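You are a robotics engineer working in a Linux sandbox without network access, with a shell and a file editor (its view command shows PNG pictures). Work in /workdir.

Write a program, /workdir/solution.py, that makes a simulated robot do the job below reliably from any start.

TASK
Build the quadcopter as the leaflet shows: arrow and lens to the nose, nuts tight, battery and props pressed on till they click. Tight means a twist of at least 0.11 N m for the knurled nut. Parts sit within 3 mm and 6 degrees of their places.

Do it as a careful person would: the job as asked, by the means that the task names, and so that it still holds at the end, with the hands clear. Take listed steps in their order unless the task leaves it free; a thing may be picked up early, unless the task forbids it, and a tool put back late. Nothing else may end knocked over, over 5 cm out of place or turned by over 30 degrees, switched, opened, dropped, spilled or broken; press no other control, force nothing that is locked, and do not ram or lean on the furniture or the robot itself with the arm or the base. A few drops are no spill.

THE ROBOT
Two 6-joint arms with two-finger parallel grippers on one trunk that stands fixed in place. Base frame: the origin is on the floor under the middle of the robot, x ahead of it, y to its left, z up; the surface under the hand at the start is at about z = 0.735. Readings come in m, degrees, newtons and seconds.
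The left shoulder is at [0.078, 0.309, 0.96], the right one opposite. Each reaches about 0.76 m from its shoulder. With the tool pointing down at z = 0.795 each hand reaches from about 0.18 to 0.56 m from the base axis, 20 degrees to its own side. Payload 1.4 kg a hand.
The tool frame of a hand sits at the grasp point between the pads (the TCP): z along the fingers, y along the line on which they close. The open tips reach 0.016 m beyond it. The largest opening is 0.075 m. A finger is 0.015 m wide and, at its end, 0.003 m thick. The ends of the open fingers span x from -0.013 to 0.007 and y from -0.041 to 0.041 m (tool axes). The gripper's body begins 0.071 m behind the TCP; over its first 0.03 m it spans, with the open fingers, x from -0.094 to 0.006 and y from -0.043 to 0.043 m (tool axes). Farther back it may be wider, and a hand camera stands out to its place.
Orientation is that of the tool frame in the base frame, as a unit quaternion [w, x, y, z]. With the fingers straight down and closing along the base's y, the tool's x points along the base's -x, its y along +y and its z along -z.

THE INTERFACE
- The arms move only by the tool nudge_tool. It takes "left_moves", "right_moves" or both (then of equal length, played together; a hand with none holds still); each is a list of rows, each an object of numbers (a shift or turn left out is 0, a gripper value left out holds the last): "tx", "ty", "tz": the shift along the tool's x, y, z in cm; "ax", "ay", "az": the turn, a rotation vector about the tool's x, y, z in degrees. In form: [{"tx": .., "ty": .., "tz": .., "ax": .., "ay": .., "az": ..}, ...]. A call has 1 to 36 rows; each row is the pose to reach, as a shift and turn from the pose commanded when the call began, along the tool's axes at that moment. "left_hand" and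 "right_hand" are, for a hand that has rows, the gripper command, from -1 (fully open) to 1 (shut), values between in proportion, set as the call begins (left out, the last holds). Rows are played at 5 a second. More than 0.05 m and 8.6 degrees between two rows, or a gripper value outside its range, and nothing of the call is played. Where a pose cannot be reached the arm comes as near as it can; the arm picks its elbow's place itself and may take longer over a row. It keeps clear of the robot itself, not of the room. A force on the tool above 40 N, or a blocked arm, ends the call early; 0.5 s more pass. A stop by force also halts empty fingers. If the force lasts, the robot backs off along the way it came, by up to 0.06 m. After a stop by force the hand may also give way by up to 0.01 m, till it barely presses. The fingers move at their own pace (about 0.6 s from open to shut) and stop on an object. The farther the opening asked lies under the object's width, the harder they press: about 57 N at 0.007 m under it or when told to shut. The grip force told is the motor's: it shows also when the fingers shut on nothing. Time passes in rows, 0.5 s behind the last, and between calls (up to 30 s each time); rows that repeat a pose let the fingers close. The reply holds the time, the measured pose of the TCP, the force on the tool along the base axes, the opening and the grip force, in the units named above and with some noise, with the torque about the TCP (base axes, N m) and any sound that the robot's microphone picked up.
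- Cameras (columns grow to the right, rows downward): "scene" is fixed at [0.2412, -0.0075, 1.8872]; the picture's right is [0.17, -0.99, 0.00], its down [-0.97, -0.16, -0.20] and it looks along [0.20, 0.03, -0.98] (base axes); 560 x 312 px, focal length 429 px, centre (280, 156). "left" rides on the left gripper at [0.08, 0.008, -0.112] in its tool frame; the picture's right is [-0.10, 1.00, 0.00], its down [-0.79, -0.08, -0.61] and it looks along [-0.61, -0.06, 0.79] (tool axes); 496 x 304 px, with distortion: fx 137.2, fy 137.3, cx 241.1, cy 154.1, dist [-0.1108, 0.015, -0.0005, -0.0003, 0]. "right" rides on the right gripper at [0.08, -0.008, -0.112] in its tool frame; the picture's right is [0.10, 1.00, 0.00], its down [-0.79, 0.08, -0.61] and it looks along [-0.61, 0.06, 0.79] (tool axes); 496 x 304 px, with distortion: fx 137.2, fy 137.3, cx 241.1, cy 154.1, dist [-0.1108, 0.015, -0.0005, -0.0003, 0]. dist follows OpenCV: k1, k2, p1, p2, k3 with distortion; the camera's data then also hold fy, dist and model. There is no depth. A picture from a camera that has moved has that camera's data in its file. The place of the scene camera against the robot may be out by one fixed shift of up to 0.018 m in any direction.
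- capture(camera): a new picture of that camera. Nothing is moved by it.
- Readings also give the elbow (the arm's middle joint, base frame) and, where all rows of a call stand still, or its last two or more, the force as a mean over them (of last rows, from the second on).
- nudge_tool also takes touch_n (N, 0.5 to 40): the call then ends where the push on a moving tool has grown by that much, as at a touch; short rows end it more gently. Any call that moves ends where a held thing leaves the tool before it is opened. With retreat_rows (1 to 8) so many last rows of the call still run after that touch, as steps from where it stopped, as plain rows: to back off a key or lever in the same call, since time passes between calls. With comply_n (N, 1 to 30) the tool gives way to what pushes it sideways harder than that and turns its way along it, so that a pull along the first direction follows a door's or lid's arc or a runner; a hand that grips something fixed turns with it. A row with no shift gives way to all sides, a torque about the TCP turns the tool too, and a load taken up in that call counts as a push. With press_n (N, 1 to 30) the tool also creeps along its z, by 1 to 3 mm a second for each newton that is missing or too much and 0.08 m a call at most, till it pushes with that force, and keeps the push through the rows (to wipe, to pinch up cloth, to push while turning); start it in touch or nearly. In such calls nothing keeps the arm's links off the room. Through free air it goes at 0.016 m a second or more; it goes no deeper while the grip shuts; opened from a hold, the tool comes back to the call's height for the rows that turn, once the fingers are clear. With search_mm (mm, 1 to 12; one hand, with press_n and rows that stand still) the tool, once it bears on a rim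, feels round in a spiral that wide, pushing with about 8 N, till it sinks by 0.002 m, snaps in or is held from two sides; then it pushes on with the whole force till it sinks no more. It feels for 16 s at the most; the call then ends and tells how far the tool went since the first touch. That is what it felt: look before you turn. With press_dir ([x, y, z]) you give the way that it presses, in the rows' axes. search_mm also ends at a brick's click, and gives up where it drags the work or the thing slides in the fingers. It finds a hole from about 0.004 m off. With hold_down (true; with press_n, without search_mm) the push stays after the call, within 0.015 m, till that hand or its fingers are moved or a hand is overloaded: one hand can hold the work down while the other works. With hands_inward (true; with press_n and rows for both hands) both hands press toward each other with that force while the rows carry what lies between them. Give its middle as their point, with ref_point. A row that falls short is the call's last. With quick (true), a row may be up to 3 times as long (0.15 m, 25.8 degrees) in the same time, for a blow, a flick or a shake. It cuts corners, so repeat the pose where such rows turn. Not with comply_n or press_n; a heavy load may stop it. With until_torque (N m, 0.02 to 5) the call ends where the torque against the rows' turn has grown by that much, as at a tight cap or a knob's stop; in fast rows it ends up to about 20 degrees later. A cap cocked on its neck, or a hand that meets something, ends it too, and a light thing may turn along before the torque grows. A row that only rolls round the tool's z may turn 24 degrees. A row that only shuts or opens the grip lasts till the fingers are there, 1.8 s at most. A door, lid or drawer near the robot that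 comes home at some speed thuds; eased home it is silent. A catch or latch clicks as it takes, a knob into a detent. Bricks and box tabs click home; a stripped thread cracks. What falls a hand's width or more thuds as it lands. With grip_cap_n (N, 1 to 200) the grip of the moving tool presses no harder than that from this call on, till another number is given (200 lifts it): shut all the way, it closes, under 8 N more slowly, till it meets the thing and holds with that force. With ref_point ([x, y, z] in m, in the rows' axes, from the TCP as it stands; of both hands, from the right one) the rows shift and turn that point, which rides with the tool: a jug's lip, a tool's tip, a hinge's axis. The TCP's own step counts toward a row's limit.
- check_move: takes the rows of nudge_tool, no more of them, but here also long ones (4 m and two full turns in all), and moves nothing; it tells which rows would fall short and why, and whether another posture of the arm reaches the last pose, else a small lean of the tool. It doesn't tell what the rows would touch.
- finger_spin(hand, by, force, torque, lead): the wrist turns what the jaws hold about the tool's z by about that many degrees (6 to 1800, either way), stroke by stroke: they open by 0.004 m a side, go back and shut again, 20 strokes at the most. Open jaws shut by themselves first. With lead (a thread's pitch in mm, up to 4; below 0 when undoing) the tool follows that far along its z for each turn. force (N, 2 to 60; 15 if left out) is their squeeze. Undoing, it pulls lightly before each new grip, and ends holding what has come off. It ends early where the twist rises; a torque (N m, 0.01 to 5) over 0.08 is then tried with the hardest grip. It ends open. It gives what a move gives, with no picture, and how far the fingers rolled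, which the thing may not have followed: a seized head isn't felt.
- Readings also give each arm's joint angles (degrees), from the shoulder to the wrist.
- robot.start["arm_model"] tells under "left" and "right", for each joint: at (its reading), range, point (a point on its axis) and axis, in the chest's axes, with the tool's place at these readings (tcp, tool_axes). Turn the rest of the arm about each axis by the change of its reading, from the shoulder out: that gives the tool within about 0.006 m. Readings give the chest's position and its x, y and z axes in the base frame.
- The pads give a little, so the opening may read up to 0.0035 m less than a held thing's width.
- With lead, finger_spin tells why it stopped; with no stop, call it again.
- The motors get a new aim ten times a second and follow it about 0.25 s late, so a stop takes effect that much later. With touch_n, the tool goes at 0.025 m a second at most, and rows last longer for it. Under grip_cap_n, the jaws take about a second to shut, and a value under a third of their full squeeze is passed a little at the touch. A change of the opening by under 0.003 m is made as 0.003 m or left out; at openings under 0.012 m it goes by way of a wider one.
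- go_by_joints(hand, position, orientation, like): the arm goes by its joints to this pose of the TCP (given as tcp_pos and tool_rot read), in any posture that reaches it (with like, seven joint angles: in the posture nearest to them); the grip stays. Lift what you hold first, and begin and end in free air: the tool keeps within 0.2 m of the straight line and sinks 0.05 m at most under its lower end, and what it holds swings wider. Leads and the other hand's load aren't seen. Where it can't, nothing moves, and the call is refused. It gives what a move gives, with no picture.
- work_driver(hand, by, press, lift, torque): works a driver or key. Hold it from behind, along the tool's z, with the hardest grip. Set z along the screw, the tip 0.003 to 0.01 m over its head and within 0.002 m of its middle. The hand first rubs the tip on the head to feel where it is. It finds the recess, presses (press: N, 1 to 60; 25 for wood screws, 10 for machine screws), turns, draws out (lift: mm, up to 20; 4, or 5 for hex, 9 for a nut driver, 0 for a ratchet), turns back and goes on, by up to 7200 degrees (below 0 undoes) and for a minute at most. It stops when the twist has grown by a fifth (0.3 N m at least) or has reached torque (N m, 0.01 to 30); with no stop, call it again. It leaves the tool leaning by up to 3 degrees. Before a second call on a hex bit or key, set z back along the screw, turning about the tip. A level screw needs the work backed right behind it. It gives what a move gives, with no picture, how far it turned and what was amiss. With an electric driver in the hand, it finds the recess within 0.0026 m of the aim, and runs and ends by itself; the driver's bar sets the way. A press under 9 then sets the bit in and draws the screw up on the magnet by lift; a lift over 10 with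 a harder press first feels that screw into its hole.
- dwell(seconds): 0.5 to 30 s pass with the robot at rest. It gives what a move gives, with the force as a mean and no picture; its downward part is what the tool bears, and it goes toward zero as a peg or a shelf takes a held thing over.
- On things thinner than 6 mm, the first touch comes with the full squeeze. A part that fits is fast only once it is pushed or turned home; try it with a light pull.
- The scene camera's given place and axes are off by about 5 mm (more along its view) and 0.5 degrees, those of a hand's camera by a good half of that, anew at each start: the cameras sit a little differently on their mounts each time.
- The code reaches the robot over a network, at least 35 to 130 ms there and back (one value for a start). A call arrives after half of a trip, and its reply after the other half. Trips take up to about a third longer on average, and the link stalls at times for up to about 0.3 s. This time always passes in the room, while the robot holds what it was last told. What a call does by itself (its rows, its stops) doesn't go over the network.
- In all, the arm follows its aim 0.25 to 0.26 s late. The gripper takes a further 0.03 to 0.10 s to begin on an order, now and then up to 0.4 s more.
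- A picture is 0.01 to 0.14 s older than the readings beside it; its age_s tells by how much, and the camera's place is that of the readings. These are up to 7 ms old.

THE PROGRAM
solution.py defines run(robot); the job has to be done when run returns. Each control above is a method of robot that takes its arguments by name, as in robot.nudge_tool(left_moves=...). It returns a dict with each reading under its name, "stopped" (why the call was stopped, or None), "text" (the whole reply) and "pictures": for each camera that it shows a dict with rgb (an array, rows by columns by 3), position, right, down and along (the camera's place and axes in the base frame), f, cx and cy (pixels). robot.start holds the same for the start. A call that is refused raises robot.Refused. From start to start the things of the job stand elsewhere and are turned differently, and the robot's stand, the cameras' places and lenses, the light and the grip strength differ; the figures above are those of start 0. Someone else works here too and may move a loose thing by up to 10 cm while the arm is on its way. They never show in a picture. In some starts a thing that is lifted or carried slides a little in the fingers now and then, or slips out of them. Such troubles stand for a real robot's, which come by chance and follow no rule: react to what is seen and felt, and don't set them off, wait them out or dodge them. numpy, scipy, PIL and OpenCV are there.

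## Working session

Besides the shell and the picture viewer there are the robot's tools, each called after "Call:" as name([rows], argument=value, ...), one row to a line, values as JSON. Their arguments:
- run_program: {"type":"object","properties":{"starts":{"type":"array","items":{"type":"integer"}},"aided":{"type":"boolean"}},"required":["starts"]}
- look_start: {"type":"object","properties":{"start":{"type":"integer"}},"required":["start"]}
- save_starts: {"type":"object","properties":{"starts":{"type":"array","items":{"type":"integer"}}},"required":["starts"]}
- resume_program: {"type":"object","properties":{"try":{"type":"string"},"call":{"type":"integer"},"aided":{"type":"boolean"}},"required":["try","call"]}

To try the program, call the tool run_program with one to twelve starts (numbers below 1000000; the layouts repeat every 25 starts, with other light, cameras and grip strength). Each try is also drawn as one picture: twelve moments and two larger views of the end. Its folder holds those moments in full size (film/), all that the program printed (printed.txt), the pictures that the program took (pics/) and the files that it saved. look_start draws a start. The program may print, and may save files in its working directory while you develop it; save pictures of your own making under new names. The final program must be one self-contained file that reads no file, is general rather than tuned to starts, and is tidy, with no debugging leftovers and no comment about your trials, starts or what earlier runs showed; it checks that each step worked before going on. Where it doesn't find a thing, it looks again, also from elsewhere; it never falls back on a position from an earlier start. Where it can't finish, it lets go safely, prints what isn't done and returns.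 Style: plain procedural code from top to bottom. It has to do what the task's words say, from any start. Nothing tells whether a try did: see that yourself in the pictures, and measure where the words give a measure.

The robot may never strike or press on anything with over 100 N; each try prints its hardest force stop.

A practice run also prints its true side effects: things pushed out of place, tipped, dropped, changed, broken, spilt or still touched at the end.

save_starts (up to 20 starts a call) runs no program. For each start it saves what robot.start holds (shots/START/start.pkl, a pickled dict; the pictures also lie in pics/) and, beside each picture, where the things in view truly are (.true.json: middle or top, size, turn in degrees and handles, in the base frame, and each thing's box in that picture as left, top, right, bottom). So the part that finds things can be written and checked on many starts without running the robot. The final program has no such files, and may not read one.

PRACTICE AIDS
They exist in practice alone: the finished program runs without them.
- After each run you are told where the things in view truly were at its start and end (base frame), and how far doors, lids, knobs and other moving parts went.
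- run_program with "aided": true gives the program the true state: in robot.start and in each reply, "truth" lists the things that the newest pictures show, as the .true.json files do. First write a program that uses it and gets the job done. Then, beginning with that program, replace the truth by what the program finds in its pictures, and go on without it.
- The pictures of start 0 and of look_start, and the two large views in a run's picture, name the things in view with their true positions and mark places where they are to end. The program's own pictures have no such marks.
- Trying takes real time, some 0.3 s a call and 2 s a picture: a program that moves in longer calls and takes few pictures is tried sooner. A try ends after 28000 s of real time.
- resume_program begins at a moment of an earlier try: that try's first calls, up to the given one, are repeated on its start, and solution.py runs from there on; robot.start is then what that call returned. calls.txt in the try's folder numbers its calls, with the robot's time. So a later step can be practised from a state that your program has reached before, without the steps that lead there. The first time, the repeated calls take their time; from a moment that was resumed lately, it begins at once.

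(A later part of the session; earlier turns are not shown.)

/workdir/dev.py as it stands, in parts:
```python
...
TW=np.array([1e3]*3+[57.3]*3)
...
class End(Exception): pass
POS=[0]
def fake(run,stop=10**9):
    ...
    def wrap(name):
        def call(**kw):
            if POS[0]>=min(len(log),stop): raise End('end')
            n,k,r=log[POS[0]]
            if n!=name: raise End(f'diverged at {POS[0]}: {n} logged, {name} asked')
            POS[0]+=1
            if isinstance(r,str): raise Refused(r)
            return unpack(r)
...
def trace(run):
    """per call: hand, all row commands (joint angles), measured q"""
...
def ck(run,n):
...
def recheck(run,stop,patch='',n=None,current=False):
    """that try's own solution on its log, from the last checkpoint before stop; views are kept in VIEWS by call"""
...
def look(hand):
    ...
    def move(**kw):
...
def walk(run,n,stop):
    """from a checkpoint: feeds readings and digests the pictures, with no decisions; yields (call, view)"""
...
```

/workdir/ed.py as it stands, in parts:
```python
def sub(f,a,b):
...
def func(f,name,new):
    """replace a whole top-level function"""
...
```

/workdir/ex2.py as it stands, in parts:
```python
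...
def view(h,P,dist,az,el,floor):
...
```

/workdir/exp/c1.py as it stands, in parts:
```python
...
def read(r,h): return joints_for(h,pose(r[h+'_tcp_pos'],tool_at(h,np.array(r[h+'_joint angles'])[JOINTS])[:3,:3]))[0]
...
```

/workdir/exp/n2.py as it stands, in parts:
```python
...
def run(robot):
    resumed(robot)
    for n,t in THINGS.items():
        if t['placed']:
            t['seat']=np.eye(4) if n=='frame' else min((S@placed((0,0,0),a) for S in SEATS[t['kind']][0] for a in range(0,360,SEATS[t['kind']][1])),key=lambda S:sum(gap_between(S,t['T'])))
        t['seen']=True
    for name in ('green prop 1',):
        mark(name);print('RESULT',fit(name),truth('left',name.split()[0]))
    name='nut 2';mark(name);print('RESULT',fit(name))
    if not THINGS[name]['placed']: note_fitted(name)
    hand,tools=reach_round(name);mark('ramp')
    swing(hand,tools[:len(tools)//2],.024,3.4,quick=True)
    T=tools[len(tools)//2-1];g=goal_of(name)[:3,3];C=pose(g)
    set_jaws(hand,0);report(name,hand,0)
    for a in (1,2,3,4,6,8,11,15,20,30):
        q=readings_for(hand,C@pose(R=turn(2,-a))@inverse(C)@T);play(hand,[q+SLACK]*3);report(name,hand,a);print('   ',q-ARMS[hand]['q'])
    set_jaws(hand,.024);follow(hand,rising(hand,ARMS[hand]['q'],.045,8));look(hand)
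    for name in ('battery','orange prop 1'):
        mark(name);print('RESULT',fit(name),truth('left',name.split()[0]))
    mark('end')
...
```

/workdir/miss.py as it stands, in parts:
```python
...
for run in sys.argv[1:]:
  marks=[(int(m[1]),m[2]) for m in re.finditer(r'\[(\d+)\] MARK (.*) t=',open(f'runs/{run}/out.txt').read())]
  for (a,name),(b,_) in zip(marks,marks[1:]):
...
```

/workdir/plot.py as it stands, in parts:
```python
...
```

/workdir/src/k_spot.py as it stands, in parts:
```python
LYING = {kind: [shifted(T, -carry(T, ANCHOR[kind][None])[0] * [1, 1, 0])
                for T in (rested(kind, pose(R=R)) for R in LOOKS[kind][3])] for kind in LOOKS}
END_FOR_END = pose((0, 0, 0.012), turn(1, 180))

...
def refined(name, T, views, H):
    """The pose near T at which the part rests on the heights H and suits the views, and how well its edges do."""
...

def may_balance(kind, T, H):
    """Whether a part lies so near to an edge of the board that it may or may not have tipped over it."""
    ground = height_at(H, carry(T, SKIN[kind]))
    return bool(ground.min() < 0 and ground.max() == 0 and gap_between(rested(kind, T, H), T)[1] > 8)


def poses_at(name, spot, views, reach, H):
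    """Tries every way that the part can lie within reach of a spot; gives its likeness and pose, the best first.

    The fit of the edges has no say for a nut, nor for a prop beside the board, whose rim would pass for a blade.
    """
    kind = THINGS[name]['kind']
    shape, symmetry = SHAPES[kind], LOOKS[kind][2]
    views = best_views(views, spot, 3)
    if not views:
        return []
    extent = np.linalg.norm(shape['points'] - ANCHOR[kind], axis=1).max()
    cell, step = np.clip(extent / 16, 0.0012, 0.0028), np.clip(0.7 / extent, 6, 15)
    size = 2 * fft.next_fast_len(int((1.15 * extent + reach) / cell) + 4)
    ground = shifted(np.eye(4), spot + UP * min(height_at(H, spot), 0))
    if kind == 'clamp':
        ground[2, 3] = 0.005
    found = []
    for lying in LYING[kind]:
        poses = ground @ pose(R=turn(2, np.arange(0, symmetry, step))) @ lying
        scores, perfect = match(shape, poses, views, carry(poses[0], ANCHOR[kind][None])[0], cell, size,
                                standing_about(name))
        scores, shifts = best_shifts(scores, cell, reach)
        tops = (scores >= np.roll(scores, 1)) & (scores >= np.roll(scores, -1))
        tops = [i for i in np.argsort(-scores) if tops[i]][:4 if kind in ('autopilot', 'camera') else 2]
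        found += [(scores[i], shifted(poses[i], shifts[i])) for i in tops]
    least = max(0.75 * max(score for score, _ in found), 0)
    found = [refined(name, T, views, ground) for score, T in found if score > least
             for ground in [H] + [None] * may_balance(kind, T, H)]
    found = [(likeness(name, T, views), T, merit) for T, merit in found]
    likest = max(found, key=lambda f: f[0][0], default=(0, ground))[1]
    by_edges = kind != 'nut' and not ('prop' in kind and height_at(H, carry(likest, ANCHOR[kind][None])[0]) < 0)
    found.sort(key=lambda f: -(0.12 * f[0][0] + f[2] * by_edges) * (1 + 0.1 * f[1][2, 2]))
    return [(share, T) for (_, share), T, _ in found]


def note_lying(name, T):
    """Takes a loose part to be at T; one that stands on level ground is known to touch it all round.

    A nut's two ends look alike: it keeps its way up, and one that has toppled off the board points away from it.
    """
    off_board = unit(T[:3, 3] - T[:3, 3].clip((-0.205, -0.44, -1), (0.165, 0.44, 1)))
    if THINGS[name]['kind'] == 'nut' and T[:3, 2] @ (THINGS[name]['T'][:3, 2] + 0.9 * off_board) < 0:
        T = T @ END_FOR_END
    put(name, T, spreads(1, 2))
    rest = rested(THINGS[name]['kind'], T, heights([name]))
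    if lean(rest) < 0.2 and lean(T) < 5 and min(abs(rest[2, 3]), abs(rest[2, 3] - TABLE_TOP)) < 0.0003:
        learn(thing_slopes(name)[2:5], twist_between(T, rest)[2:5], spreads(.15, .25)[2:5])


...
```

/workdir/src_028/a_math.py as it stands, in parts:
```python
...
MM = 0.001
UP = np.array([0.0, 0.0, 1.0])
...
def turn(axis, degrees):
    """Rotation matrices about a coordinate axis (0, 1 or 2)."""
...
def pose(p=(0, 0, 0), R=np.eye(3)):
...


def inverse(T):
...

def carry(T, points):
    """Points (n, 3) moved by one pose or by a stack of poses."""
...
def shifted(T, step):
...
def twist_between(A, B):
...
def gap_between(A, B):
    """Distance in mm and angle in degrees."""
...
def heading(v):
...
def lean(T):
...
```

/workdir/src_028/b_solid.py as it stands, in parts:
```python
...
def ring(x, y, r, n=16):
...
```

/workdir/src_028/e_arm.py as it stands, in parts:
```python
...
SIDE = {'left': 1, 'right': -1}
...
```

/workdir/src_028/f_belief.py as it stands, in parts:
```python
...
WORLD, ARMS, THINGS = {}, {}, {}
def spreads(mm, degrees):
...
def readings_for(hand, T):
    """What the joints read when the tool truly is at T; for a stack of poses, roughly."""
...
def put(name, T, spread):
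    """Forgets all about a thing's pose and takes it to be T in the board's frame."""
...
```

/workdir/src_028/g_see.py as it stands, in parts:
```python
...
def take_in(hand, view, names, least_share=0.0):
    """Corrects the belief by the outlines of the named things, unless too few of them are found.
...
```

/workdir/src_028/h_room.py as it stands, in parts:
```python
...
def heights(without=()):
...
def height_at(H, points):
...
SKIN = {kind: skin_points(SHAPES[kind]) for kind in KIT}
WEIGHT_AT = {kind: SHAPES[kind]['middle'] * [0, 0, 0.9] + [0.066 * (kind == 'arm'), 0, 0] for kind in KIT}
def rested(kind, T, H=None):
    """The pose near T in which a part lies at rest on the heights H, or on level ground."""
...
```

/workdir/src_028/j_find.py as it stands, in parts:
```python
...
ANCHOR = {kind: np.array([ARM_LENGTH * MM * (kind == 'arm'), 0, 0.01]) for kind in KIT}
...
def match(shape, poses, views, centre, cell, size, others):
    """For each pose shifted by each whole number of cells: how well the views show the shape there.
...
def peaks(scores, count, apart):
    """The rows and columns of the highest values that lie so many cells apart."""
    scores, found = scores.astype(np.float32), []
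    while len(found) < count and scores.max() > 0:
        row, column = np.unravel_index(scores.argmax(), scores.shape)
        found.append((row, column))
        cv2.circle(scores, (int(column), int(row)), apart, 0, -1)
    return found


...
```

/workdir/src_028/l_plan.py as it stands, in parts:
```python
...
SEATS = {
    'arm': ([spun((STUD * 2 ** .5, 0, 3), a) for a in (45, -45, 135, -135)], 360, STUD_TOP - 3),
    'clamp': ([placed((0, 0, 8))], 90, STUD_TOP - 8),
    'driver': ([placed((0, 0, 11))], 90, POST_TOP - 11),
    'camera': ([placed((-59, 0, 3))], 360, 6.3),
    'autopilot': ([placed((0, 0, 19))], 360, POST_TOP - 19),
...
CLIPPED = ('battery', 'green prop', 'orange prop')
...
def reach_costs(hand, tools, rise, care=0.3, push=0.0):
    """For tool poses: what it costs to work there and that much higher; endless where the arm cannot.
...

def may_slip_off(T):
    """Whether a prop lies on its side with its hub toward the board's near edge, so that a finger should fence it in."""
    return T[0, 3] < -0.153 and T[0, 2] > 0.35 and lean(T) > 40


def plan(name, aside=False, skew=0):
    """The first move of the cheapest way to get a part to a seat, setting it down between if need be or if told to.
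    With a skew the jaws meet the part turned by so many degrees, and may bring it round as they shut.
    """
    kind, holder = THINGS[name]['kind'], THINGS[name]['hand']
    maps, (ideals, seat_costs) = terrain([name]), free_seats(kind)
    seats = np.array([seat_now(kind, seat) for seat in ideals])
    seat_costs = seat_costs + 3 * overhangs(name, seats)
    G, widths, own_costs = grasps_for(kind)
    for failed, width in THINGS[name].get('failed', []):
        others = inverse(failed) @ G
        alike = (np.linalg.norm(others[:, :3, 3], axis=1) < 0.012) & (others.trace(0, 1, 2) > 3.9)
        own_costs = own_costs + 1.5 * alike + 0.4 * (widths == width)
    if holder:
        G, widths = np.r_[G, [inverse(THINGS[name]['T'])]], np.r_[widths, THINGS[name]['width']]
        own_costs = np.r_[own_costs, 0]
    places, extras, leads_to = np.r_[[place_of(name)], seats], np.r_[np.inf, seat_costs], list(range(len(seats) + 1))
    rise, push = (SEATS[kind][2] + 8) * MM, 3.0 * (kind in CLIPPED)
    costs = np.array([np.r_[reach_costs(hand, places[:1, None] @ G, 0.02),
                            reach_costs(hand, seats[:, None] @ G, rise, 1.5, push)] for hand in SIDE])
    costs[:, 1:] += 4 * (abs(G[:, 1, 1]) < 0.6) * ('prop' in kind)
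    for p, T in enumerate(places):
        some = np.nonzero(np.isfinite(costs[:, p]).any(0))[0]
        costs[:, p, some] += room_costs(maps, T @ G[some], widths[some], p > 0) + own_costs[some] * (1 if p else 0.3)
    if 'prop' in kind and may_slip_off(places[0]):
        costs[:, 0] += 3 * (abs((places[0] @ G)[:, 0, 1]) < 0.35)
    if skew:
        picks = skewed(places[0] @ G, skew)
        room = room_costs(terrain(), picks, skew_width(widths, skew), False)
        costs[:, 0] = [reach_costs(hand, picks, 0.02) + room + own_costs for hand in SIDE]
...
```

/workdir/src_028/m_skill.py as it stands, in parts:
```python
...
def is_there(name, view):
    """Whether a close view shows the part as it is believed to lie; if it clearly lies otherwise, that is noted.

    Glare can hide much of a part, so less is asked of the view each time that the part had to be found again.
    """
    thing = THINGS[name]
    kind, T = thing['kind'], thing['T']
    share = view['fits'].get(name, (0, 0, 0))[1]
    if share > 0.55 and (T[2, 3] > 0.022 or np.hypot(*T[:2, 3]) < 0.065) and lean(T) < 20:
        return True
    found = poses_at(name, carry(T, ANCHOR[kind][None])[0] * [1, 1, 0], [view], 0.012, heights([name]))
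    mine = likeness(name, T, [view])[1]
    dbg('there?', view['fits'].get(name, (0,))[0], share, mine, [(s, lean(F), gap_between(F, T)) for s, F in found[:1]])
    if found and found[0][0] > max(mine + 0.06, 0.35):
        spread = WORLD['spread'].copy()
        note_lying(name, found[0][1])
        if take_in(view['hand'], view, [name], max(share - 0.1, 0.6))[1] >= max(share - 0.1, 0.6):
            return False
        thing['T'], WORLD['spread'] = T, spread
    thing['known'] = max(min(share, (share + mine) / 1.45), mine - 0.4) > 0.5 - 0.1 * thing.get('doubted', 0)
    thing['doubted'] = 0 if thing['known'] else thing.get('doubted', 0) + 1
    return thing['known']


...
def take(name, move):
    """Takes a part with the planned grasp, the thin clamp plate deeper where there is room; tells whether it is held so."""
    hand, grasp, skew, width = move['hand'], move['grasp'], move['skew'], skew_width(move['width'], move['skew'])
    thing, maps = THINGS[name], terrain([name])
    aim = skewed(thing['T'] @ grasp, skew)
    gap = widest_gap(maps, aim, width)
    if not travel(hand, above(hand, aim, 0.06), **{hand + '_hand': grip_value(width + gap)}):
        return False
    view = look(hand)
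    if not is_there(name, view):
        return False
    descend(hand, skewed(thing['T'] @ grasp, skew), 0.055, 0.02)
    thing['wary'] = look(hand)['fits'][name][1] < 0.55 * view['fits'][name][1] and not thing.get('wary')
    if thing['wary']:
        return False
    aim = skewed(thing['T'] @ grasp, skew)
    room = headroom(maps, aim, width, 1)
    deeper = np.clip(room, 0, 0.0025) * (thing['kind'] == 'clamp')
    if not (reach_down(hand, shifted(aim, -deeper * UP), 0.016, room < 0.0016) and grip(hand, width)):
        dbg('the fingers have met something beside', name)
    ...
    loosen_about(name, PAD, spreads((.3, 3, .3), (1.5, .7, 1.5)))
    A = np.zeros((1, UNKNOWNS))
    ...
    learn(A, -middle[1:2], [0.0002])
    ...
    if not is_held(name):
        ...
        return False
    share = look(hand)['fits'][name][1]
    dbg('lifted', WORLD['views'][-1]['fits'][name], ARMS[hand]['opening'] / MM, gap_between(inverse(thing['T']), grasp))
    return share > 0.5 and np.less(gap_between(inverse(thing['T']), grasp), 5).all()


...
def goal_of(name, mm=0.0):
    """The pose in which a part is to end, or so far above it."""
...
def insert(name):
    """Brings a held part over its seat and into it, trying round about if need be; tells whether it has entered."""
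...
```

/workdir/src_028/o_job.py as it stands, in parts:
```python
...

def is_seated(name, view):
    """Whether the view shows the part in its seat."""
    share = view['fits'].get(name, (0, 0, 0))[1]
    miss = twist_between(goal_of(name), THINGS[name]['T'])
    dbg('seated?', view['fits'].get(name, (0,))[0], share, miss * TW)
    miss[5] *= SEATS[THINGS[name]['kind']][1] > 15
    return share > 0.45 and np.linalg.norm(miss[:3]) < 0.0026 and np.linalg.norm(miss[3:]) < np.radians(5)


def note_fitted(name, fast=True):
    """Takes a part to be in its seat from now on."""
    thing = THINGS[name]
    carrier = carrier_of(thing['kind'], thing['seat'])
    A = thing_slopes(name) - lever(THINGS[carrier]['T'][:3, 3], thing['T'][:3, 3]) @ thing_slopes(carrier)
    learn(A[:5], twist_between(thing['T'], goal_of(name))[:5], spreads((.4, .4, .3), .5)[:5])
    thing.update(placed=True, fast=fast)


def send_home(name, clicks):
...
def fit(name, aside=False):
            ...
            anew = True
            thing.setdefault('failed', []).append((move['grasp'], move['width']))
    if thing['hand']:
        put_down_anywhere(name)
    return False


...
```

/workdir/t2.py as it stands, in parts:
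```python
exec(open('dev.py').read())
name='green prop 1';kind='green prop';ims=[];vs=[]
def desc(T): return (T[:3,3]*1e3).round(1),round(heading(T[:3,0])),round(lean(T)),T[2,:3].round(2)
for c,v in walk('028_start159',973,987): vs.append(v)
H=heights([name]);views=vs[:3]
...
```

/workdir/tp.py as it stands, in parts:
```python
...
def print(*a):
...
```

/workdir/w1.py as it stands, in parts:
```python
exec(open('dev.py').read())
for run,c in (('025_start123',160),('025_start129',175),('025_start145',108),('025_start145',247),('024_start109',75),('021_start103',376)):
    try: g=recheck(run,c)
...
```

```bash
cd /workdir && cat > t5.py <<'EOF'
exec(open('dev.py').read())
import inspect
src=open('src/k_spot.py').read()
src=src[src.index('def poses_at'):src.index('def note_lying')].replace('return [(share, T) for (_, share), T, _ in found]','return found').replace('def poses_at','def poses_full');exec(src)
def desc(T): return '%s h%d lean %d'%((T[:3,3]*1e3).round(0),round(heading(T[:3,0])),round(lean(T)))
def table(name,views,t):
    T=THINGS[name]['T'];f=poses_full(name,carry(T,ANCHOR[THINGS[name]['kind']][None])[0]*[1,1,0],views,.012,heights([name]))
    print(t);seen=[]
    for (sc,sh),F,m in f[:6]: print('    like %.0f (%.2f) merit %.0f'%(sc*.12,sh,m),desc(F))
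for run,name in (('026_start154','orange prop 1'),('025_start129','orange prop 1'),('026_start134','green prop 1'),('028_start166','orange prop 1')):
    L=open(f'runs/{run}/out.txt').read().splitlines()
    n=[int(l[1:l.index(']')]) for l in L if 'MARK '+name in l][0]
    vs=[]
    for c,v in walk(run,n,n+6):
        vs.append(v)
        if len(vs)<3: table(name,[v],f'{run} {c} {v["fits"].get(name)}')
    if len(vs)>2: table(name,vs[1:3],'both')
EOF
python3 t5.py | sed 's/np.float64//g' | cut -c1-120
```

```text
026_start154 995 ((91.37114436874312), (0.8530746544187348), (5.981357368024753))
    like 48 (0.53) merit 37 [-131. -455.    6.] h-7 lean 148
    like 35 (0.31) merit 1 [-133. -458.   -0.] h-7 lean 0
    like 35 (0.31) merit -1 [-131. -459.   -0.] h173 lean 0
    like 35 (0.32) merit 6 [-132. -455.   -8.] h173 lean 37
    like 33 (0.31) merit -2 [-134. -450.   -5.] h-9 lean 54
    like 32 (0.36) merit 12 [-134. -462.    7.] h173 lean 90
026_start154 997 ((92.69232793329644), (0.7834699732217695), (7.230570304466056))
    like 40 (0.41) merit 6 [-130. -457.   -2.] h176 lean 37
    like 34 (0.27) merit 2 [-130. -455.   -8.] h-7 lean 37
    like 41 (0.33) merit -3 [-134. -458.    8.] h-4 lean 167
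    like 38 (0.41) merit 6 [-126. -451.   -0.] h-7 lean 111
    like 31 (0.30) merit 6 [-134. -462.    7.] h173 lean 89
    like 26 (0.21) merit -11 [-129. -459.   -0.] h-8 lean 0
025_start129 968 ((93.07567418190608), (0.876596520593286), (14.777269816755023))
    like 48 (0.45) merit 4 [-130. -459.  -12.] h-8 lean 1
    like 45 (0.37) merit 3 [-132. -460.   -0.] h-7 lean 0
    like 42 (0.36) merit 7 [-132. -454.   -4.] h170 lean 29
    like 48 (0.38) merit 9 [-135. -459.    8.] h-7 lean 180
    like 47 (0.39) merit 9 [-133. -459.    8.] h173 lean 180
    like 35 (0.42) merit 14 [-126. -452.   -5.] h-8 lean 89
025_start129 970 ((101.11543730232358), (0.86890905541903), (4.626057512078129))
    like 54 (0.51) merit 7 [-132. -459.   -2.] h175 lean 36
    like 54 (0.38) merit 4 [-135. -460.    8.] h-5 lean 168
    like 46 (0.42) merit 15 [-132. -450.   -3.] h-6 lean 99
    like 37 (0.27) merit -4 [-134. -460.   -0.] h-7 lean 0
    like 37 (0.27) merit -3 [-133. -451.   -5.] h-8 lean 54
    like 43 (0.30) merit -8 [-125. -461.    8.] h171 lean 180
026_start134 904 ((104.55155434585643), (0.21106358893371552), (0.4419382381202893))
    like 44 (0.52) merit 0 [-221. -377.    6.] h85 lean 149
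    like 36 (0.30) merit 10 [-227. -382.   -0.] h91 lean 2
    like 35 (0.29) merit 10 [-227. -382.   -0.] h-88 lean 1
    like 31 (0.30) merit -6 [-223. -378.  -12.] h94 lean 1
    like 31 (0.26) merit -11 [-218. -378.   -7.] h-88 lean 38
    like 35 (0.30) merit 6 [-226. -378.    8.] h-86 lean 178
026_start134 906 ((82.75488128163921), (0.18027540458253227), (0.9041884849775946))
    like 21 (0.27) merit 20 [-225. -378.   -0.] h-87 lean 1
    like 21 (0.26) merit 20 [-226. -378.   -0.] h92 lean 0
    like 20 (0.25) merit 25 [-225. -378.    8.] h-86 lean 179
    like 20 (0.25) merit 20 [-225. -378.    8.] h90 lean 178
    like 18 (0.20) merit 22 [-232. -381.   20.] h-78 lean 166
    like 13 (0.20) merit -19 [-224. -379.  -12.] h96 lean 2
both
    like 53 (0.31) merit 34 [-225. -378.   -0.] h-87 lean 1
    like 52 (0.31) merit 30 [-225. -377.   -0.] h93 lean 1
    like 44 (0.31) merit -30 [-225. -379.  -12.] h-92 lean 2
    like 44 (0.31) merit -25 [-225. -378.  -12.] h87 lean 2
    like 48 (0.29) merit 33 [-224. -378.    8.] h91 lean 179
    like 43 (0.25) merit 34 [-224. -372.    8.] h-87 lean 179
028_start166 692 ((89.2092472034826), (0.7795388615799207), (0.17568657196021165))
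    like 59 (0.56) merit 33 [ -13. -474.  -12.] h-178 lean 0
    like 59 (0.55) merit 34 [ -13. -474.  -12.] h2 lean 0
    like 53 (0.49) merit 21 [ -23. -475.    8.] h2 lean 167
028_start166 694 ((90.27930558392245), (0.7545632980746054), (0.10314807605669428))
    like 60 (0.50) merit 33 [ -13. -474.  -12.] h-178 lean 1
    like 60 (0.50) merit 33 [ -13. -474.  -12.] h1 lean 0
    like 54 (0.36) merit 5 [ -14. -474.    8.] h-179 lean 167
    like 53 (0.36) merit 6 [ -22. -475.    8.] h1 lean 180
    like 47 (0.48) merit -12 [ -14. -481.   -5.] h177 lean 90
    like 35 (0.37) merit -12 [  -9. -467.   -5.] h0 lean 90
```

```bash
cd /workdir && cp src_028/k_spot.py src/k_spot.py && cat > p1.py <<'EOF'
exec(open('/workdir/ed.py').read())
func('k_spot.py','may_balance','''def may_balance(kind, T, H):
    """Whether a part's weight lies so near to an edge of the board that it may or may not have tipped over it."""
    ground = height_at(H, carry(T, SKIN[kind]))
    under = height_at(H, carry(T, WEIGHT_AT[kind][None]) + np.insert(ring(0, 0, 6, 8), 2, 0, 1) * MM)
    return bool(ground.min() < 0 and ground.max() == under.max() == 0 and gap_between(rested(kind, T, H), T)[1] > 8)
''')
sub('k_spot.py','''    for lying in LYING[kind]:
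        poses = ground @ pose(R=turn(2, np.arange(0, symmetry, step))) @ lying
''','''    by_edge = np.ptp(height_at(H, spot + np.insert(ring(0, 0, 25, 8), 2, 0, 1) * MM).clip(None, 0)) > 0
    for lying in LYING[kind] + [shifted(T, -ground[:3, 3] * UP) for T in LEANING] * int(by_edge and 'prop' in kind):
        poses = ground @ pose(R=turn(2, np.arange(0, symmetry, step))) @ lying
''')
sub('k_spot.py','''END_FOR_END =''','''# A prop that has slid off the board may lean on its edge, with its hub's tip on the table.
LEANING = [pose((0, 0, -0.003), turn(1, 13) @ turn(0, roll)) @ pose(-ANCHOR['green prop']) for roll in (150, -150)]
END_FOR_END =''')
EOF
python3 p1.py; sed -n '/^def ring/,/^$/p' src/*.py; python3 t5.py | sed 's/np.float64//g' | cut -c1-120
```

```text
def ring(x, y, r, n=16):
    a = np.arange(n) * 2 * np.pi / n
    r = r / np.cos(np.pi / n) ** (2 / 3)
    return np.c_[x + r * np.cos(a), y + r * np.sin(a)]

026_start154 995 ((91.37114436874312), (0.8530746544187348), (5.981357368024753))
    like 48 (0.53) merit 37 [-131. -455.    6.] h-7 lean 148
    like 36 (0.46) merit 12 [-129. -453.    4.] h-8 lean 131
    like 35 (0.32) merit 6 [-132. -455.   -8.] h173 lean 37
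    like 32 (0.36) merit 12 [-134. -462.    7.] h173 lean 90
    like 34 (0.45) merit 10 [-129. -453.    3.] h172 lean 129
    like 28 (0.29) merit 3 [-130. -456.    4.] h180 lean 37
026_start154 997 ((92.69232793329644), (0.7834699732217695), (7.230570304466056))
    like 40 (0.41) merit 6 [-130. -457.   -2.] h176 lean 37
    like 34 (0.27) merit 2 [-130. -455.   -8.] h-7 lean 37
    like 31 (0.30) merit 6 [-134. -462.    7.] h173 lean 89
    like 41 (0.33) merit -3 [-134. -458.    8.] h-4 lean 167
    like 30 (0.37) merit -1 [-130. -452.    3.] h-8 lean 126
    like 30 (0.37) merit -0 [-130. -452.    3.] h172 lean 128
025_start129 968 ((93.07567418190608), (0.876596520593286), (14.777269816755023))
    like 48 (0.45) merit 4 [-130. -459.  -12.] h-8 lean 1
    like 42 (0.36) merit 7 [-132. -454.   -4.] h170 lean 29
    like 48 (0.38) merit 9 [-135. -459.    8.] h-7 lean 180
    like 47 (0.39) merit 9 [-133. -459.    8.] h173 lean 180
    like 35 (0.42) merit 14 [-126. -452.   -5.] h-8 lean 89
    like 41 (0.49) merit 10 [-130. -454.    3.] h171 lean 129
025_start129 970 ((101.11543730232358), (0.86890905541903), (4.626057512078129))
    like 54 (0.51) merit 7 [-132. -459.   -2.] h175 lean 36
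    like 46 (0.42) merit 15 [-132. -450.   -3.] h-6 lean 99
    like 54 (0.38) merit 4 [-135. -460.    8.] h-5 lean 168
    like 34 (0.32) merit 5 [-131. -463.    7.] h174 lean 89
    like 37 (0.27) merit -3 [-133. -451.   -5.] h-8 lean 54
    like 37 (0.40) merit -2 [-131. -453.    2.] h-8 lean 120
026_start134 904 ((104.55155434585643), (0.21106358893371552), (0.4419382381202893))
    like 35 (0.29) merit 10 [-227. -382.   -0.] h-88 lean 1
    like 44 (0.52) merit 0 [-221. -377.    6.] h85 lean 149
    like 23 (0.29) merit 17 [-218. -378.    3.] h93 lean 124
    like 35 (0.30) merit 6 [-226. -378.    8.] h-86 lean 178
    like 31 (0.30) merit -6 [-223. -378.  -12.] h94 lean 1
    like 31 (0.26) merit -11 [-218. -378.   -7.] h-88 lean 38
026_start134 906 ((82.75488128163921), (0.18027540458253227), (0.9041884849775946))
    like 21 (0.27) merit 20 [-225. -378.   -0.] h-87 lean 1
    like 15 (0.28) merit 24 [-217. -378.    2.] h93 lean 122
    like 13 (0.19) merit -19 [-224. -379.  -12.] h-84 lean 2
    like 13 (0.20) merit -19 [-224. -379.  -12.] h96 lean 2
    like 9 (0.20) merit -18 [-221. -376.    5.] h-73 lean 140
both
    like 53 (0.31) merit 34 [-225. -378.   -0.] h-87 lean 1
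    like 48 (0.29) merit 33 [-224. -378.    8.] h91 lean 179
    like 34 (0.30) merit 42 [-216. -379.    2.] h93 lean 121
    like 44 (0.31) merit -25 [-225. -378.  -12.] h87 lean 2
    like 44 (0.31) merit -30 [-225. -379.  -12.] h-92 lean 2
    like 20 (0.20) merit -31 [-221. -374.    5.] h-73 lean 140
028_start166 692 ((89.2092472034826), (0.7795388615799207), (0.17568657196021165))
    like 59 (0.55) merit 34 [ -13. -474.  -12.] h2 lean 0
    like 59 (0.56) merit 33 [ -13. -474.  -12.] h-178 lean 0
    like 53 (0.49) merit 21 [ -23. -475.    8.] h2 lean 167
    like 38 (0.45) merit -13 [ -12. -481.   -3.] h176 lean 97
    like 30 (0.34) merit -17 [ -22. -482.   -3.] h1 lean 96
028_start166 694 ((90.27930558392245), (0.7545632980746054), (0.10314807605669428))
    like 60 (0.50) merit 33 [ -13. -474.  -12.] h-178 lean 1
    like 60 (0.50) merit 33 [ -13. -474.  -12.] h1 lean 0
    like 53 (0.36) merit 6 [ -22. -475.    8.] h1 lean 180
    like 54 (0.36) merit 5 [ -14. -474.    8.] h-179 lean 167
    like 47 (0.48) merit -12 [ -14. -481.   -5.] h177 lean 90
    like 48 (0.47) merit -17 [ -14. -480.   -4.] h178 lean 95
```

```bash
cd /workdir && cp src_028/k_spot.py src/k_spot.py && cat > p1.py <<'EOF'
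exec(open('/workdir/ed.py').read())
func('k_spot.py','may_balance','''def may_balance(kind, T, H):
    """Whether a part's weight lies so near to an edge of the board that it may or may not have tipped over it."""
    ground = height_at(H, carry(T, SKIN[kind]))
    under = height_at(H, carry(T, WEIGHT_AT[kind][None]) + np.insert(ring(0, 0, 6, 8), 2, 0, 1) * MM)
    return bool(ground.min() < 0 and ground.max() == under.max() == 0 and gap_between(rested(kind, T, H), T)[1] > 8)
''')
sub('k_spot.py','''    found = [refined(name, T, views, ground) for score, T in found if score > least
             for ground in [H] + [None] * may_balance(kind, T, H)]
''','''    found = [T for score, T in found if score > least]
    level = [refined(name, T, views, None) for T in found if may_balance(kind, T, H)]
    found = [refined(name, T, views, H) for T in found] + [(T, merit) for T, merit in level if may_balance(kind, T, H)]
''')
sub('m_skill.py','''        spread = WORLD['spread'].copy()
        note_lying(name, found[0][1])
        if take_in(view['hand'], view, [name], max(share - 0.1, 0.6))[1] >= max(share - 0.1, 0.6):
''','''        spread, least = WORLD['spread'].copy(), np.clip(0.6, share - 0.1, share + 0.1)
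        note_lying(name, found[0][1])
        if take_in(view['hand'], view, [name], least)[1] >= least:
''')
EOF
python3 p1.py; ./mk.sh exp/full.py; cat > t6.py <<'EOF'
exec(open('dev.py').read())
def desc(T): return '%s h%d lean %d'%((T[:3,3]*1e3).round(0),round(heading(T[:3,0])),round(lean(T)))
dbg=lambda *a:None
for run,name,k in (('026_start134','green prop 1',12),('028_start159','green prop 1',16)):
    L=open(f'runs/{run}/out.txt').read().splitlines()
    n=[int(l[1:l.index(']')]) for l in L if 'MARK '+name in l][0]
    for c,v in walk(run,n,n+k):
        r=is_there(name,v);THINGS[name]['known']=True
        print(run,c,'%.2f'%v['fits'][name][1],r,THINGS[name].get('doubted'),desc(THINGS[name]['T']))
EOF
(python3 t4.py 028_start159 026_start134 026_start154 025_start129 027_start138 028_start175 027_start157 028_start160 > /tmp/a.txt 2>&1 &) ; python3 t6.py;  python3 t4.py 028_start164 028_start166 026_start140 028_start172 028_start152 027_start153; sleep 15; cat /tmp/a.txt
```

```text
026_start134 904 0.21 False None [-222. -377.    6.] h82 lean 151
026_start134 906 0.48 False 1 [-222. -377.    6.] h82 lean 151
026_start134 908 0.30 False 2 [-222. -377.    6.] h82 lean 151
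026_start134 910 0.23 False 2 [-221. -379.  -12.] h93 lean 0
026_start134 912 0.53 True 0 [-221. -378.  -12.] h93 lean 1
028_start159 975 0.15 False 1 [-224. -379.  -12.] h-91 lean 0
028_start159 977 0.30 False 2 [-224. -379.  -12.] h-91 lean 0
028_start159 979 0.22 False 2 [-220. -375.    6.] h92 lean 148
028_start159 981 0.39 True 0 [-220. -375.    6.] h92 lean 148
028_start159 983 0.50 True 0 [-220. -375.    6.] h91 lean 148
028_start159 985 0.45 False 1 [-220. -375.    6.] h91 lean 148
028_start159 987 0.45 True 0 [-220. -375.    6.] h91 lean 148
028_start159 989 0.35 False 1 [-220. -375.    6.] h91 lean 148
028_start164 done
028_start166 done
026_start140 done
028_start172 done
028_start152 done
027_start153 done
028_start159 green prop 1 True (array([-221.3, -381.4,  -12. ]), 90, 0) was (array([-221.5, -379.4,  -11.7]), -90, 0)
028_start159 done
026_start134 green prop 1 True (array([-222.2, -376.8,    8. ]), 90, 179) was (array([-222.2, -375.6,  -11.7]), -90, 0)
026_start134 done
026_start154 done
025_start129 green prop 1 True (array([-129.6, -354.9,    0.1]), 90, 1) was (array([-129.6, -354.9,    0.1]), -90, 0)
025_start129 done
027_start138 orange prop 1 True (array([   0.6, -447.3,    6.9]), 110, 90) was (array([   0.4, -446.9,    7.3]), 108, 91)
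027_start138 done
028_start175 done
```

```bash
cd /workdir && cat /tmp/a.txt | tail -4; cat > t7.py <<'EOF'
exec(open('dev.py').read())
for run,n,call,name in (('028_start195',261,311,'clamp'),('028_start195',261,307,'clamp'),('026_start170',None,380,'clamp'),('027_start157',None,252,'clamp'),('028_start175',305,393,'clamp')):
    g=recheck(run,call+1,n=n);V=g['VIEWS']
    if call not in V: print(run,'diverged',list(V)[-3:]);continue
    v=V[call];T0=THINGS[name]['T'];P=WORLD['spread'].copy()
    print(run,call,v['fits'][name],twist_between(goal_of(name),T0)*TW)
    for h in (0,1.5,3,4.5,6):
        WORLD['spread']=P.copy();put(name,goal_of(name,h),spreads(.4,.5));print('   ',h,np.array(take_in(v['hand'],v,[name],2)))
EOF
python3 t7.py 2>&1 | grep -v "^\[" | sed 's/np.float64//g'
```

```text
027_start138 orange prop 1 True (array([   0.6, -447.3,    6.9]), 110, 90) was (array([   0.4, -446.9,    7.3]), 108, 91)
027_start138 done
028_start175 done
027_start157 done
028_start195 311 ((79.23410216965542), (0.7203235861334486), (0.9114911627653857)) [ 0.28 -0.29  2.84 -0.75 -0.41 -0.  ]
    0 [25.02  0.3   1.88]
    1.5 [36.65  0.31  1.45]
    3 [38.53  0.28  1.89]
    4.5 [41.59  0.3   2.2 ]
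    6 [41.84  0.29  2.07]
028_start195 307 ((86.41385295314414), (0.7564508917707718), (2.139191833903529)) [ 1.07 -1.06  2.67 -1.12 -0.61 -0.12]
    0 [69.09  0.4   0.36]
    1.5 [91.23  0.39  2.11]
    3 [90.06  0.37  1.78]
    4.5 [90.57  0.38  1.57]
    6 [84.97  0.39  0.29]
026_start170 380 ((88.38429856654298), (0.777122586745844), (3.651311888456907)) [-0.29  0.32  3.19 -1.16  0.13 -0.53]
    0 [39.54  0.4   0.42]
    1.5 [39.35  0.4   0.29]
    3 [38.85  0.42  0.25]
    4.5 [36.78  0.39  0.3 ]
    6 [37.36  0.42  0.38]
027_start157 252 ((133.24560137573033), (0.9549331280500484), (3.964839895770861)) [0.   0.24 0.3  0.04 0.22 0.05]
    0 [121.63   0.98   1.66]
    1.5 [129.6    0.96   3.89]
    3 [133.34   0.95  11.39]
    4.5 [133.85   0.94  24.28]
    6 [136.91   0.93  42.86]
028_start175 393 ((149.59244206657678), (0.8155689682110859), (0.9375406153268475)) [ 0.13 -0.05  0.32 -0.32  0.14  0.11]
    0 [139.8    0.81   0.95]
    1.5 [145.26   0.84   3.06]
    3 [146.87   0.88  13.5 ]
    4.5 [146.82   0.83  26.74]
    6 [149.12   0.55  17.03]
```

```bash
cd /workdir && cat > t7.py <<'EOF'
exec(open('dev.py').read())
patch='''
_is=is_seated
def is_seated(name,v):
    if name=='clamp':
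        T0=THINGS[name]['T'];P=WORLD['spread'].copy()
        say(POS,np.array(v['fits'][name]),twist_between(goal_of(name),T0)*TW)
        for h in (0,1.5,3,4.5,6):
            WORLD['spread']=P.copy();put(name,goal_of(name,h),spreads(.4,.5));say('   ',h,np.array(take_in(v['hand'],v,[name],2)))
        THINGS[name]['T']=T0;WORLD['spread']=P
    return _is(name,v)
'''
for run,n,call,name in (('028_start195',261,311,'clamp'),('026_start170',None,380,'clamp')):
    g=recheck(run,call+1,n=n,patch=patch)
EOF
python3 t7.py 2>&1 | sed 's/np.float64//g'; sed -n '/^def clamp/,/^def /p' src/c_parts.py; grep -n "clamp" src/c_parts.py; grep -h -A3 "MARK clamp" runs/02[678]*/out.txt >/dev/null; for f in runs/02[678]*/out.txt; do awk -v f=$f '/MARK clamp/{a=1} /MARK driver/{a=0} a&&/seated/{print substr(f,6,12),$0}' $f; done
```

```text
[307] [86.41  0.76  2.14] [ 1.07 -1.06  2.67 -1.12 -0.61 -0.12]
    0 [86.93  0.87 16.44]
    1.5 [85.59  0.71  5.2 ]
    3 [94.61  0.72  1.18]
    4.5 [95.82  0.75  6.8 ]
    6 [97.07  0.77 24.27]
[311] [79.23  0.72  0.91] [ 0.28 -0.29  2.84 -0.75 -0.41 -0.  ]
    0 [78.11  0.94 12.12]
    1.5 [78.57  0.98  5.38]
    3 [79.88  0.93  5.5 ]
    4.5 [89.7   0.69  7.15]
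    6 [92.46  0.74 18.34]
[380] [88.38  0.78  3.65] [-0.29  0.32  3.19 -1.16  0.13 -0.53]
    0 [86.64  0.85 13.16]
    1.5 [91.92  0.77  4.41]
    3 [98.84  0.71  2.18]
    4.5 [102.53   0.71  11.13]
    6 [103.23   0.73  31.12]
def clamp_solids():
    solids = [slab('silver', oblong(-23, 23, -23, 23), 0, 3), rod('dark', 0, 0, 3.8, 3, 3.05)]
    for Q in QUARTERS:
        solids += [slab('silver', [(13.5, 22.99), (22.99, 13.5), (35.5, 26), (35.5, 35.5), (26, 35.5)], 0, 3, Q),
                   rod('dark', STUD, STUD, 2.55, 3, 3.05, at=Q), rod('dark', POST, POST, 1.8, 3, 3.05, at=Q)]
    return solids


def circuit_solids(colour, half):
46:def clamp_solids():
92:    'clamp': clamp_solids(),
026_start127 [270] seated? 123 0.96 (0.34 0.34 0.98 -0.37 1.3 -0.14)
026_start133 [307] seated? 129 0.90 (0.19 -0.46 0.98 0.26 1.6 -0.40)
026_start134 [224] seated? 85 0.84 (0.03 -0.08 0.33 -0.19 1.1 -0.18)
026_start135 [223] seated? 131 0.94 (-0.53 -0.44 1.4 0.24 0.75 0.47)
026_start139 [269] seated? 96 0.97 (0.02 0.14 0.91 1.0 0.42 0.00)
026_start140 [305] seated? 91 0.96 (0.59 0.27 0.20 -0.31 0.31 -0.11)
026_start144 [240] seated? 123 0.97 (0.39 0.24 0.84 0.03 0.99 -0.20)
026_start146 [267] seated? 90 0.82 (0.75 -1.0 0.27 -0.22 1.6 -0.13)
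026_start148 [273] seated? 146 0.90 (-0.52 -0.53 1.2 0.16 1.5 0.01)
026_start154 [258] seated? 84 0.98 (1.1 -0.79 -0.23 0.67 0.12 -0.24)
026_start167 [217] seated? 86 0.89 (1.0 -0.00 0.24 -0.12 1.1 -0.18)
026_start170 [380] seated? 90 0.76 (-0.24 0.29 3.2 -1.1 0.10 -0.49)
027_start136 [213] seated? 128 0.92 (0.53 -0.08 0.52 -0.01 1.5 0.56)
027_start137 [267] seated? 128 0.91 (0.25 0.23 1.0 0.04 1.6 0.08)
027_start138 [229] seated? 128 0.93 (0.30 0.25 0.79 -0.10 1.5 0.04)
027_start141 [254] seated? 119 0.97 (0.48 -0.19 1.3 -0.32 1.4 -0.13)
027_start143 [217] seated? 131 0.96 (-0.18 -0.47 0.86 -0.30 1.2 -0.06)
027_start147 [189] seated? 120 0.94 (0.88 -0.29 0.57 -0.56 1.2 0.24)
027_start150 [255] seated? 134 0.92 (0.32 -0.51 1.3 -0.07 1.2 0.28)
027_start151 [284] seated? 127 0.95 (0.07 0.33 1.3 -0.36 1.6 -0.26)
027_start153 [260] seated? 127 0.93 (0.28 -0.45 1.2 -0.21 1.5 -0.37)
027_start155 [238] seated? 116 0.96 (0.40 0.18 0.97 0.17 0.97 -0.28)
027_start156 [409] seated? 133 0.96 (-0.10 0.67 1.3 -0.01 1.4 0.40)
027_start157 [252] seated? 133 0.95 (-1.2 0.23 2.2 -0.07 0.66 0.02)
028_start126 [275] seated? 93 0.95 (0.21 0.08 0.41 0.12 0.75 0.43)
028_start130 [214] seated? 121 0.94 (0.41 0.39 1.2 0.10 1.3 -0.02)
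028_start149 [227] seated? 126 0.92 (0.43 -0.40 1.4 -0.09 1.4 -0.09)
028_start152 [243] seated? 121 0.94 (0.22 0.40 1.4 -0.78 0.97 -0.12)
028_start158 [258] seated? 149 0.88 (-0.79 -0.14 1.1 -0.07 1.1 -0.04)
028_start159 [234] seated? 91 0.90 (0.48 0.32 0.86 0.43 2.0 0.19)
028_start160 [228] seated? 120 0.94 (0.22 -0.71 1.7 0.08 1.3 -0.43)
028_start164 [275] seated? 90 0.95 (0.74 -1.2 0.76 0.76 0.66 0.06)
028_start166 [188] seated? 119 0.95 (0.42 -0.15 1.1 -0.35 0.91 0.20)
028_start172 [195] seated? 135 0.99 (-1.1 0.81 1.1 -0.08 1.0 0.10)
028_start175 [393] seated? 150 0.81 (0.28 -1.5 1.9 -0.62 0.36 0.12)
028_start195 [307] seated? 86 0.76 (1.1 -1.1 2.7 -1.1 -0.61 -0.13)
028_start195 [311] seated? 79 0.72 (0.28 -0.30 2.8 -0.75 -0.41 -0.01)
```

```bash
cd /workdir && cat > p1.py <<'EOF'
exec(open('/workdir/ed.py').read())
sub('m_skill.py',"np.clip(0.6, share - 0.1, share + 0.1)","np.clip(0.6, share - 0.1, max(share + 0.1, 0.3))")
func('o_job.py','is_seated','''def is_seated(name, view):
    """Whether the view shows the part in its seat.

    A plate's upper edge can pass for its lower one, so the seat itself is tried too: it must suit the view no worse.
    """
    thing, share = THINGS[name], view['fits'].get(name, (0, 0, 0))[1]
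    miss = twist_between(goal_of(name), thing['T'])
    dbg('seated?', view['fits'].get(name, (0,))[0], share, miss * TW)
    if share > 0.45 and np.linalg.norm(miss[:3]) < 0.0026 and np.linalg.norm(miss[3:]) < np.radians(5):
        return True
    before, spread, least = thing['T'], WORLD['spread'].copy(), max(share, 0.6)
    put(name, goal_of(name), spreads(.4, .5))
    if take_in(view['hand'], view, [name], least)[1] >= least:
        dbg('the seat suits the view', twist_between(goal_of(name), thing['T']) * TW)
        return True
    thing['T'], WORLD['spread'] = before, spread
    return False
''')
sub('n_fix.py','''        view = look(hand)
        is_seated(name, view)
        thing['known'] = missed < 2 or view['fits'][name][1] > 0.4 or thing['turned'] > 360
''','''        share = look(hand)['fits'][name][1]
        dbg('nut seen', share, twist_between(goal_of(name), thing['T']) * TW)
        thing['known'] = missed < 2 or share > 0.4 or thing['turned'] > 360
''')
sub('o_job.py','''            thing.setdefault('failed', []).append((move['grasp'], move['width']))
''','''            thing.setdefault('failed', []).append((move['grasp'], move['width']))
            thing.setdefault('missed', []).append(move['to'] @ move['grasp'])
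''')
sub('l_plan.py','''    rise, push = (SEATS[kind][2] + 8) * MM, 3.0 * (kind in CLIPPED)
    costs = np.array([np.r_[reach_costs(hand, places[:1, None] @ G, 0.02),
                            reach_costs(hand, seats[:, None] @ G, rise, 1.5, push)] for hand in SIDE])
    costs[:, 1:] += 4 * (abs(G[:, 1, 1]) < 0.6) * ('prop' in kind)
''','''    rise, care, push = (SEATS[kind][2] + 8) * MM, 2.5 if 'prop' in kind else 1.5, 3.0 * (kind in CLIPPED)
    costs = np.array([np.r_[reach_costs(hand, places[:1, None] @ G, 0.02),
                            reach_costs(hand, seats[:, None] @ G, rise, care, push)] for hand in SIDE])
    costs[:, 1:] += 4 * (abs(G[:, 1, 1]) < 0.6) * ('prop' in kind)
    for missed in THINGS[name].get('missed', []):
        costs[:, 1:] += 1.0 * are_alike(missed, seats[:, None] @ G, 0.03, 35)
''')
sub('l_plan.py','''        others = inverse(failed) @ G
        alike = (np.linalg.norm(others[:, :3, 3], axis=1) < 0.012) & (others.trace(0, 1, 2) > 3.9)
        own_costs = own_costs + 1.5 * alike + 0.4 * (widths == width)
''','''        own_costs = own_costs + 1.5 * are_alike(failed, G, 0.012, 18) + 0.4 * (widths == width)
''')
sub('l_plan.py','''def may_slip_off(T):''','''def are_alike(T, poses, distance, degrees):
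    """Which of the poses lie within a distance and a turn of T."""
    steps = inverse(T) @ poses
    return (np.linalg.norm(steps[..., :3, 3], axis=-1) < distance) & (steps.trace(0, -2, -1) > 2 + 2 * np.cos(np.radians(degrees)))


def may_slip_off(T):''')
EOF
python3 p1.py; ./mk.sh exp/full.py; cat > t1.py <<'EOF'
exec(open('dev.py').read())
import glob
dbg=lambda *a:None
def d(n,m):
    tool=m['to']@m['grasp'];q=readings_for(m['hand'],tool)
    return f"{m['hand']} steps {m['steps']} cost {m['cost']:.1f} tilt {180-lean(tool):.0f} elbow {q[2]:.0f} j6 {q[5]:.0f}"
for run,n,name in (('028_start149',818,'orange prop 1'),('028_start164',850,'green prop 1'),('028_start152',624,'green prop 2'),('028_start130',626,'green prop 1'),('028_start166',576,'green prop 2'),('028_start159',945,'orange prop 1')):
    ck(run,n)
    for i in range(3):
        m=plan(name);print(run,d(name,m))
        if m['seat'] is None: break
        THINGS[name].setdefault('failed', []).append((m['grasp'], m['width']));THINGS[name].setdefault('missed', []).append(m['to']@m['grasp'])
patch='''
dbg=lambda *a:say(POS,*a) if 'seat' in str(a[0]) else None
'''
g=recheck('028_start195',312,n=261,patch=patch,current=True);print(THINGS['clamp']['placed'])
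EOF
python3 t1.py
```

```text
028_start149 right steps 1 cost 2.4 tilt 25 elbow 72 j6 7
028_start149 right steps 1 cost 3.0 tilt 15 elbow 55 j6 -104
028_start149 right steps 1 cost 3.8 tilt 15 elbow 55 j6 103
028_start164 left steps 1 cost 5.0 tilt 50 elbow 63 j6 0
028_start164 right steps 2 cost 7.7 tilt 5 elbow 102 j6 -70
028_start152 right steps 1 cost 3.4 tilt 35 elbow 57 j6 -12
028_start152 right steps 1 cost 4.6 tilt 40 elbow 58 j6 30
028_start152 right steps 2 cost 5.9 tilt 0 elbow 116 j6 -35
028_start130 right steps 1 cost 3.4 tilt 35 elbow 57 j6 -10
028_start130 right steps 1 cost 4.8 tilt 45 elbow 64 j6 31
028_start130 right steps 2 cost 5.8 tilt 0 elbow 109 j6 -45
028_start166 left steps 1 cost 2.5 tilt 25 elbow 67 j6 18
028_start166 left steps 1 cost 3.0 tilt 15 elbow 57 j6 -108
028_start166 left steps 1 cost 3.7 tilt 25 elbow 65 j6 -26
028_start159 right steps 1 cost 4.0 tilt 41 elbow 60 j6 -1
028_start159 right steps 1 cost 5.7 tilt 41 elbow 60 j6 -1
028_start159 right steps 1 cost 6.6 tilt 51 elbow 54 j6 -41
[307] seated? 86.41385295314414 0.7564508917707718 [ 1.07 -1.06  2.67 -1.12 -0.61 -0.12]
[307] the seat suits the view [ 0.45 -0.48  0.78  0.72  0.47 -0.09]
True
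```

```bash
cd /workdir && cat > st2.py <<'EOF'
import glob,re,numpy as np
rows=[]
for f in sorted(glob.glob('runs/02[4-8]_start*/out.txt')):
    cur=None
    for l in open(f):
        m=re.match(r'\[(\d+)\] PLAN (\w+ prop) \d (\w+) \(',l)
        if ' PLAN ' in l or ' MARK ' in l:
            if cur and cur['p']: rows.append(cur)
            cur=None
        if m: cur=dict(f=f[5:17],call=m[1],p=[],snap=False,last=None)
        elif cur:
            m=re.match(r'\[\d+\]\s+pressed (\d+) [\d.]+ \(([^)]*)\)',l)
            if m: cur['p'].append([float(v) for v in m[2].split()][:3])
            if 'snap' in l: cur['snap']=True
ok=[r for r in rows if r['snap']]
import collections
print(collections.Counter(len(r['p']) for r in ok))
for r in rows:
    p=np.array(r['p']);lat=np.hypot(p[:,0],p[:,1])
    if not r['snap'] or len(p)>3 or len(p)>1 and (lat[:-1].max()>3.5 or p[:-1,2].min()<.5): print(r['f'],r['call'],r['snap'],' '.join('%.1f/%.1f'%(a,b) for a,b in zip(lat,p[:,2])))
EOF
python3 st2.py
```

```text
Counter({2: 79, 3: 69, 1: 42, 4: 9})
024_start111 1397 True 5.5/1.6 5.9/0.6
024_start113 1146 True 0.8/0.3 0.5/-0.7
024_start115 922 True 2.6/1.6 1.8/1.4 2.1/1.3 3.3/0.4
024_start115 1063 True 0.2/0.4 0.3/0.7 0.6/-0.9
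024_start121 1516 True 2.2/0.3 6.5/-0.8
025_start118 924 True 1.3/0.3 1.0/0.5 0.8/-0.8
025_start124 877 False 2.1/9.3 3.1/7.5 3.7/7.4 3.9/7.6 4.3/7.6
025_start129 1109 False 4.0/2.4 4.1/2.3 4.3/2.1 4.3/1.5 4.9/1.0
025_start129 1202 False 3.9/3.6 3.8/3.5 3.1/3.7 3.7/3.1 4.0/2.1
025_start131 945 True 1.5/1.8 1.3/1.9 1.8/2.1 2.2/0.7
025_start132 897 True 1.3/1.2 1.4/0.2 1.0/-1.1
025_start132 1342 True 0.7/-1.1 1.1/-3.0
025_start142 910 True 1.4/0.4 2.2/0.4 0.9/-1.0
026_start127 672 True 0.8/0.0 0.8/-1.1
026_start133 861 True 1.9/2.5 1.4/0.7 0.6/0.4 0.6/-1.0
026_start133 985 True 1.5/1.5 0.7/1.5 2.1/1.2 1.8/-0.1
026_start140 810 True 1.0/-0.1 1.7/-1.5
026_start144 805 True 0.6/-0.5 1.7/-1.6
026_start148 900 True 0.8/0.7 0.8/0.4 0.5/-0.7
026_start167 846 False 2.5/1.5 1.3/6.1
027_start137 758 True 0.6/-0.1 0.6/-1.1
027_start143 632 True 0.8/0.9 0.8/0.8 1.9/0.8 1.7/-0.5
027_start143 697 True 0.8/0.7 2.8/0.4 0.7/-0.7
027_start153 779 True 0.7/1.0 1.5/0.7 2.3/0.7 2.0/-0.7
027_start153 851 True 1.3/1.8 0.7/1.9 0.2/1.9 1.1/0.8
028_start126 859 True 0.6/2.1 2.7/0.2 0.4/-0.8
028_start130 668 True 0.3/1.3 0.7/1.3 0.3/1.8 1.4/-0.2
028_start149 1128 False 1.9/2.5 1.1/4.6 1.4/7.3
028_start158 848 True 0.8/0.5 0.4/0.1
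028_start159 866 False 4.7/0.3 5.2/0.1 0.3/-0.0 4.5/-0.0 14.0/-0.6
028_start159 945 True 1.5/0.1 3.9/0.5 1.2/-1.4
028_start166 576 True 1.5/2.1 2.0/2.0 1.7/1.6 1.4/0.5
028_start175 956 True 0.2/-0.2 0.4/-0.3 0.3/-1.5
```

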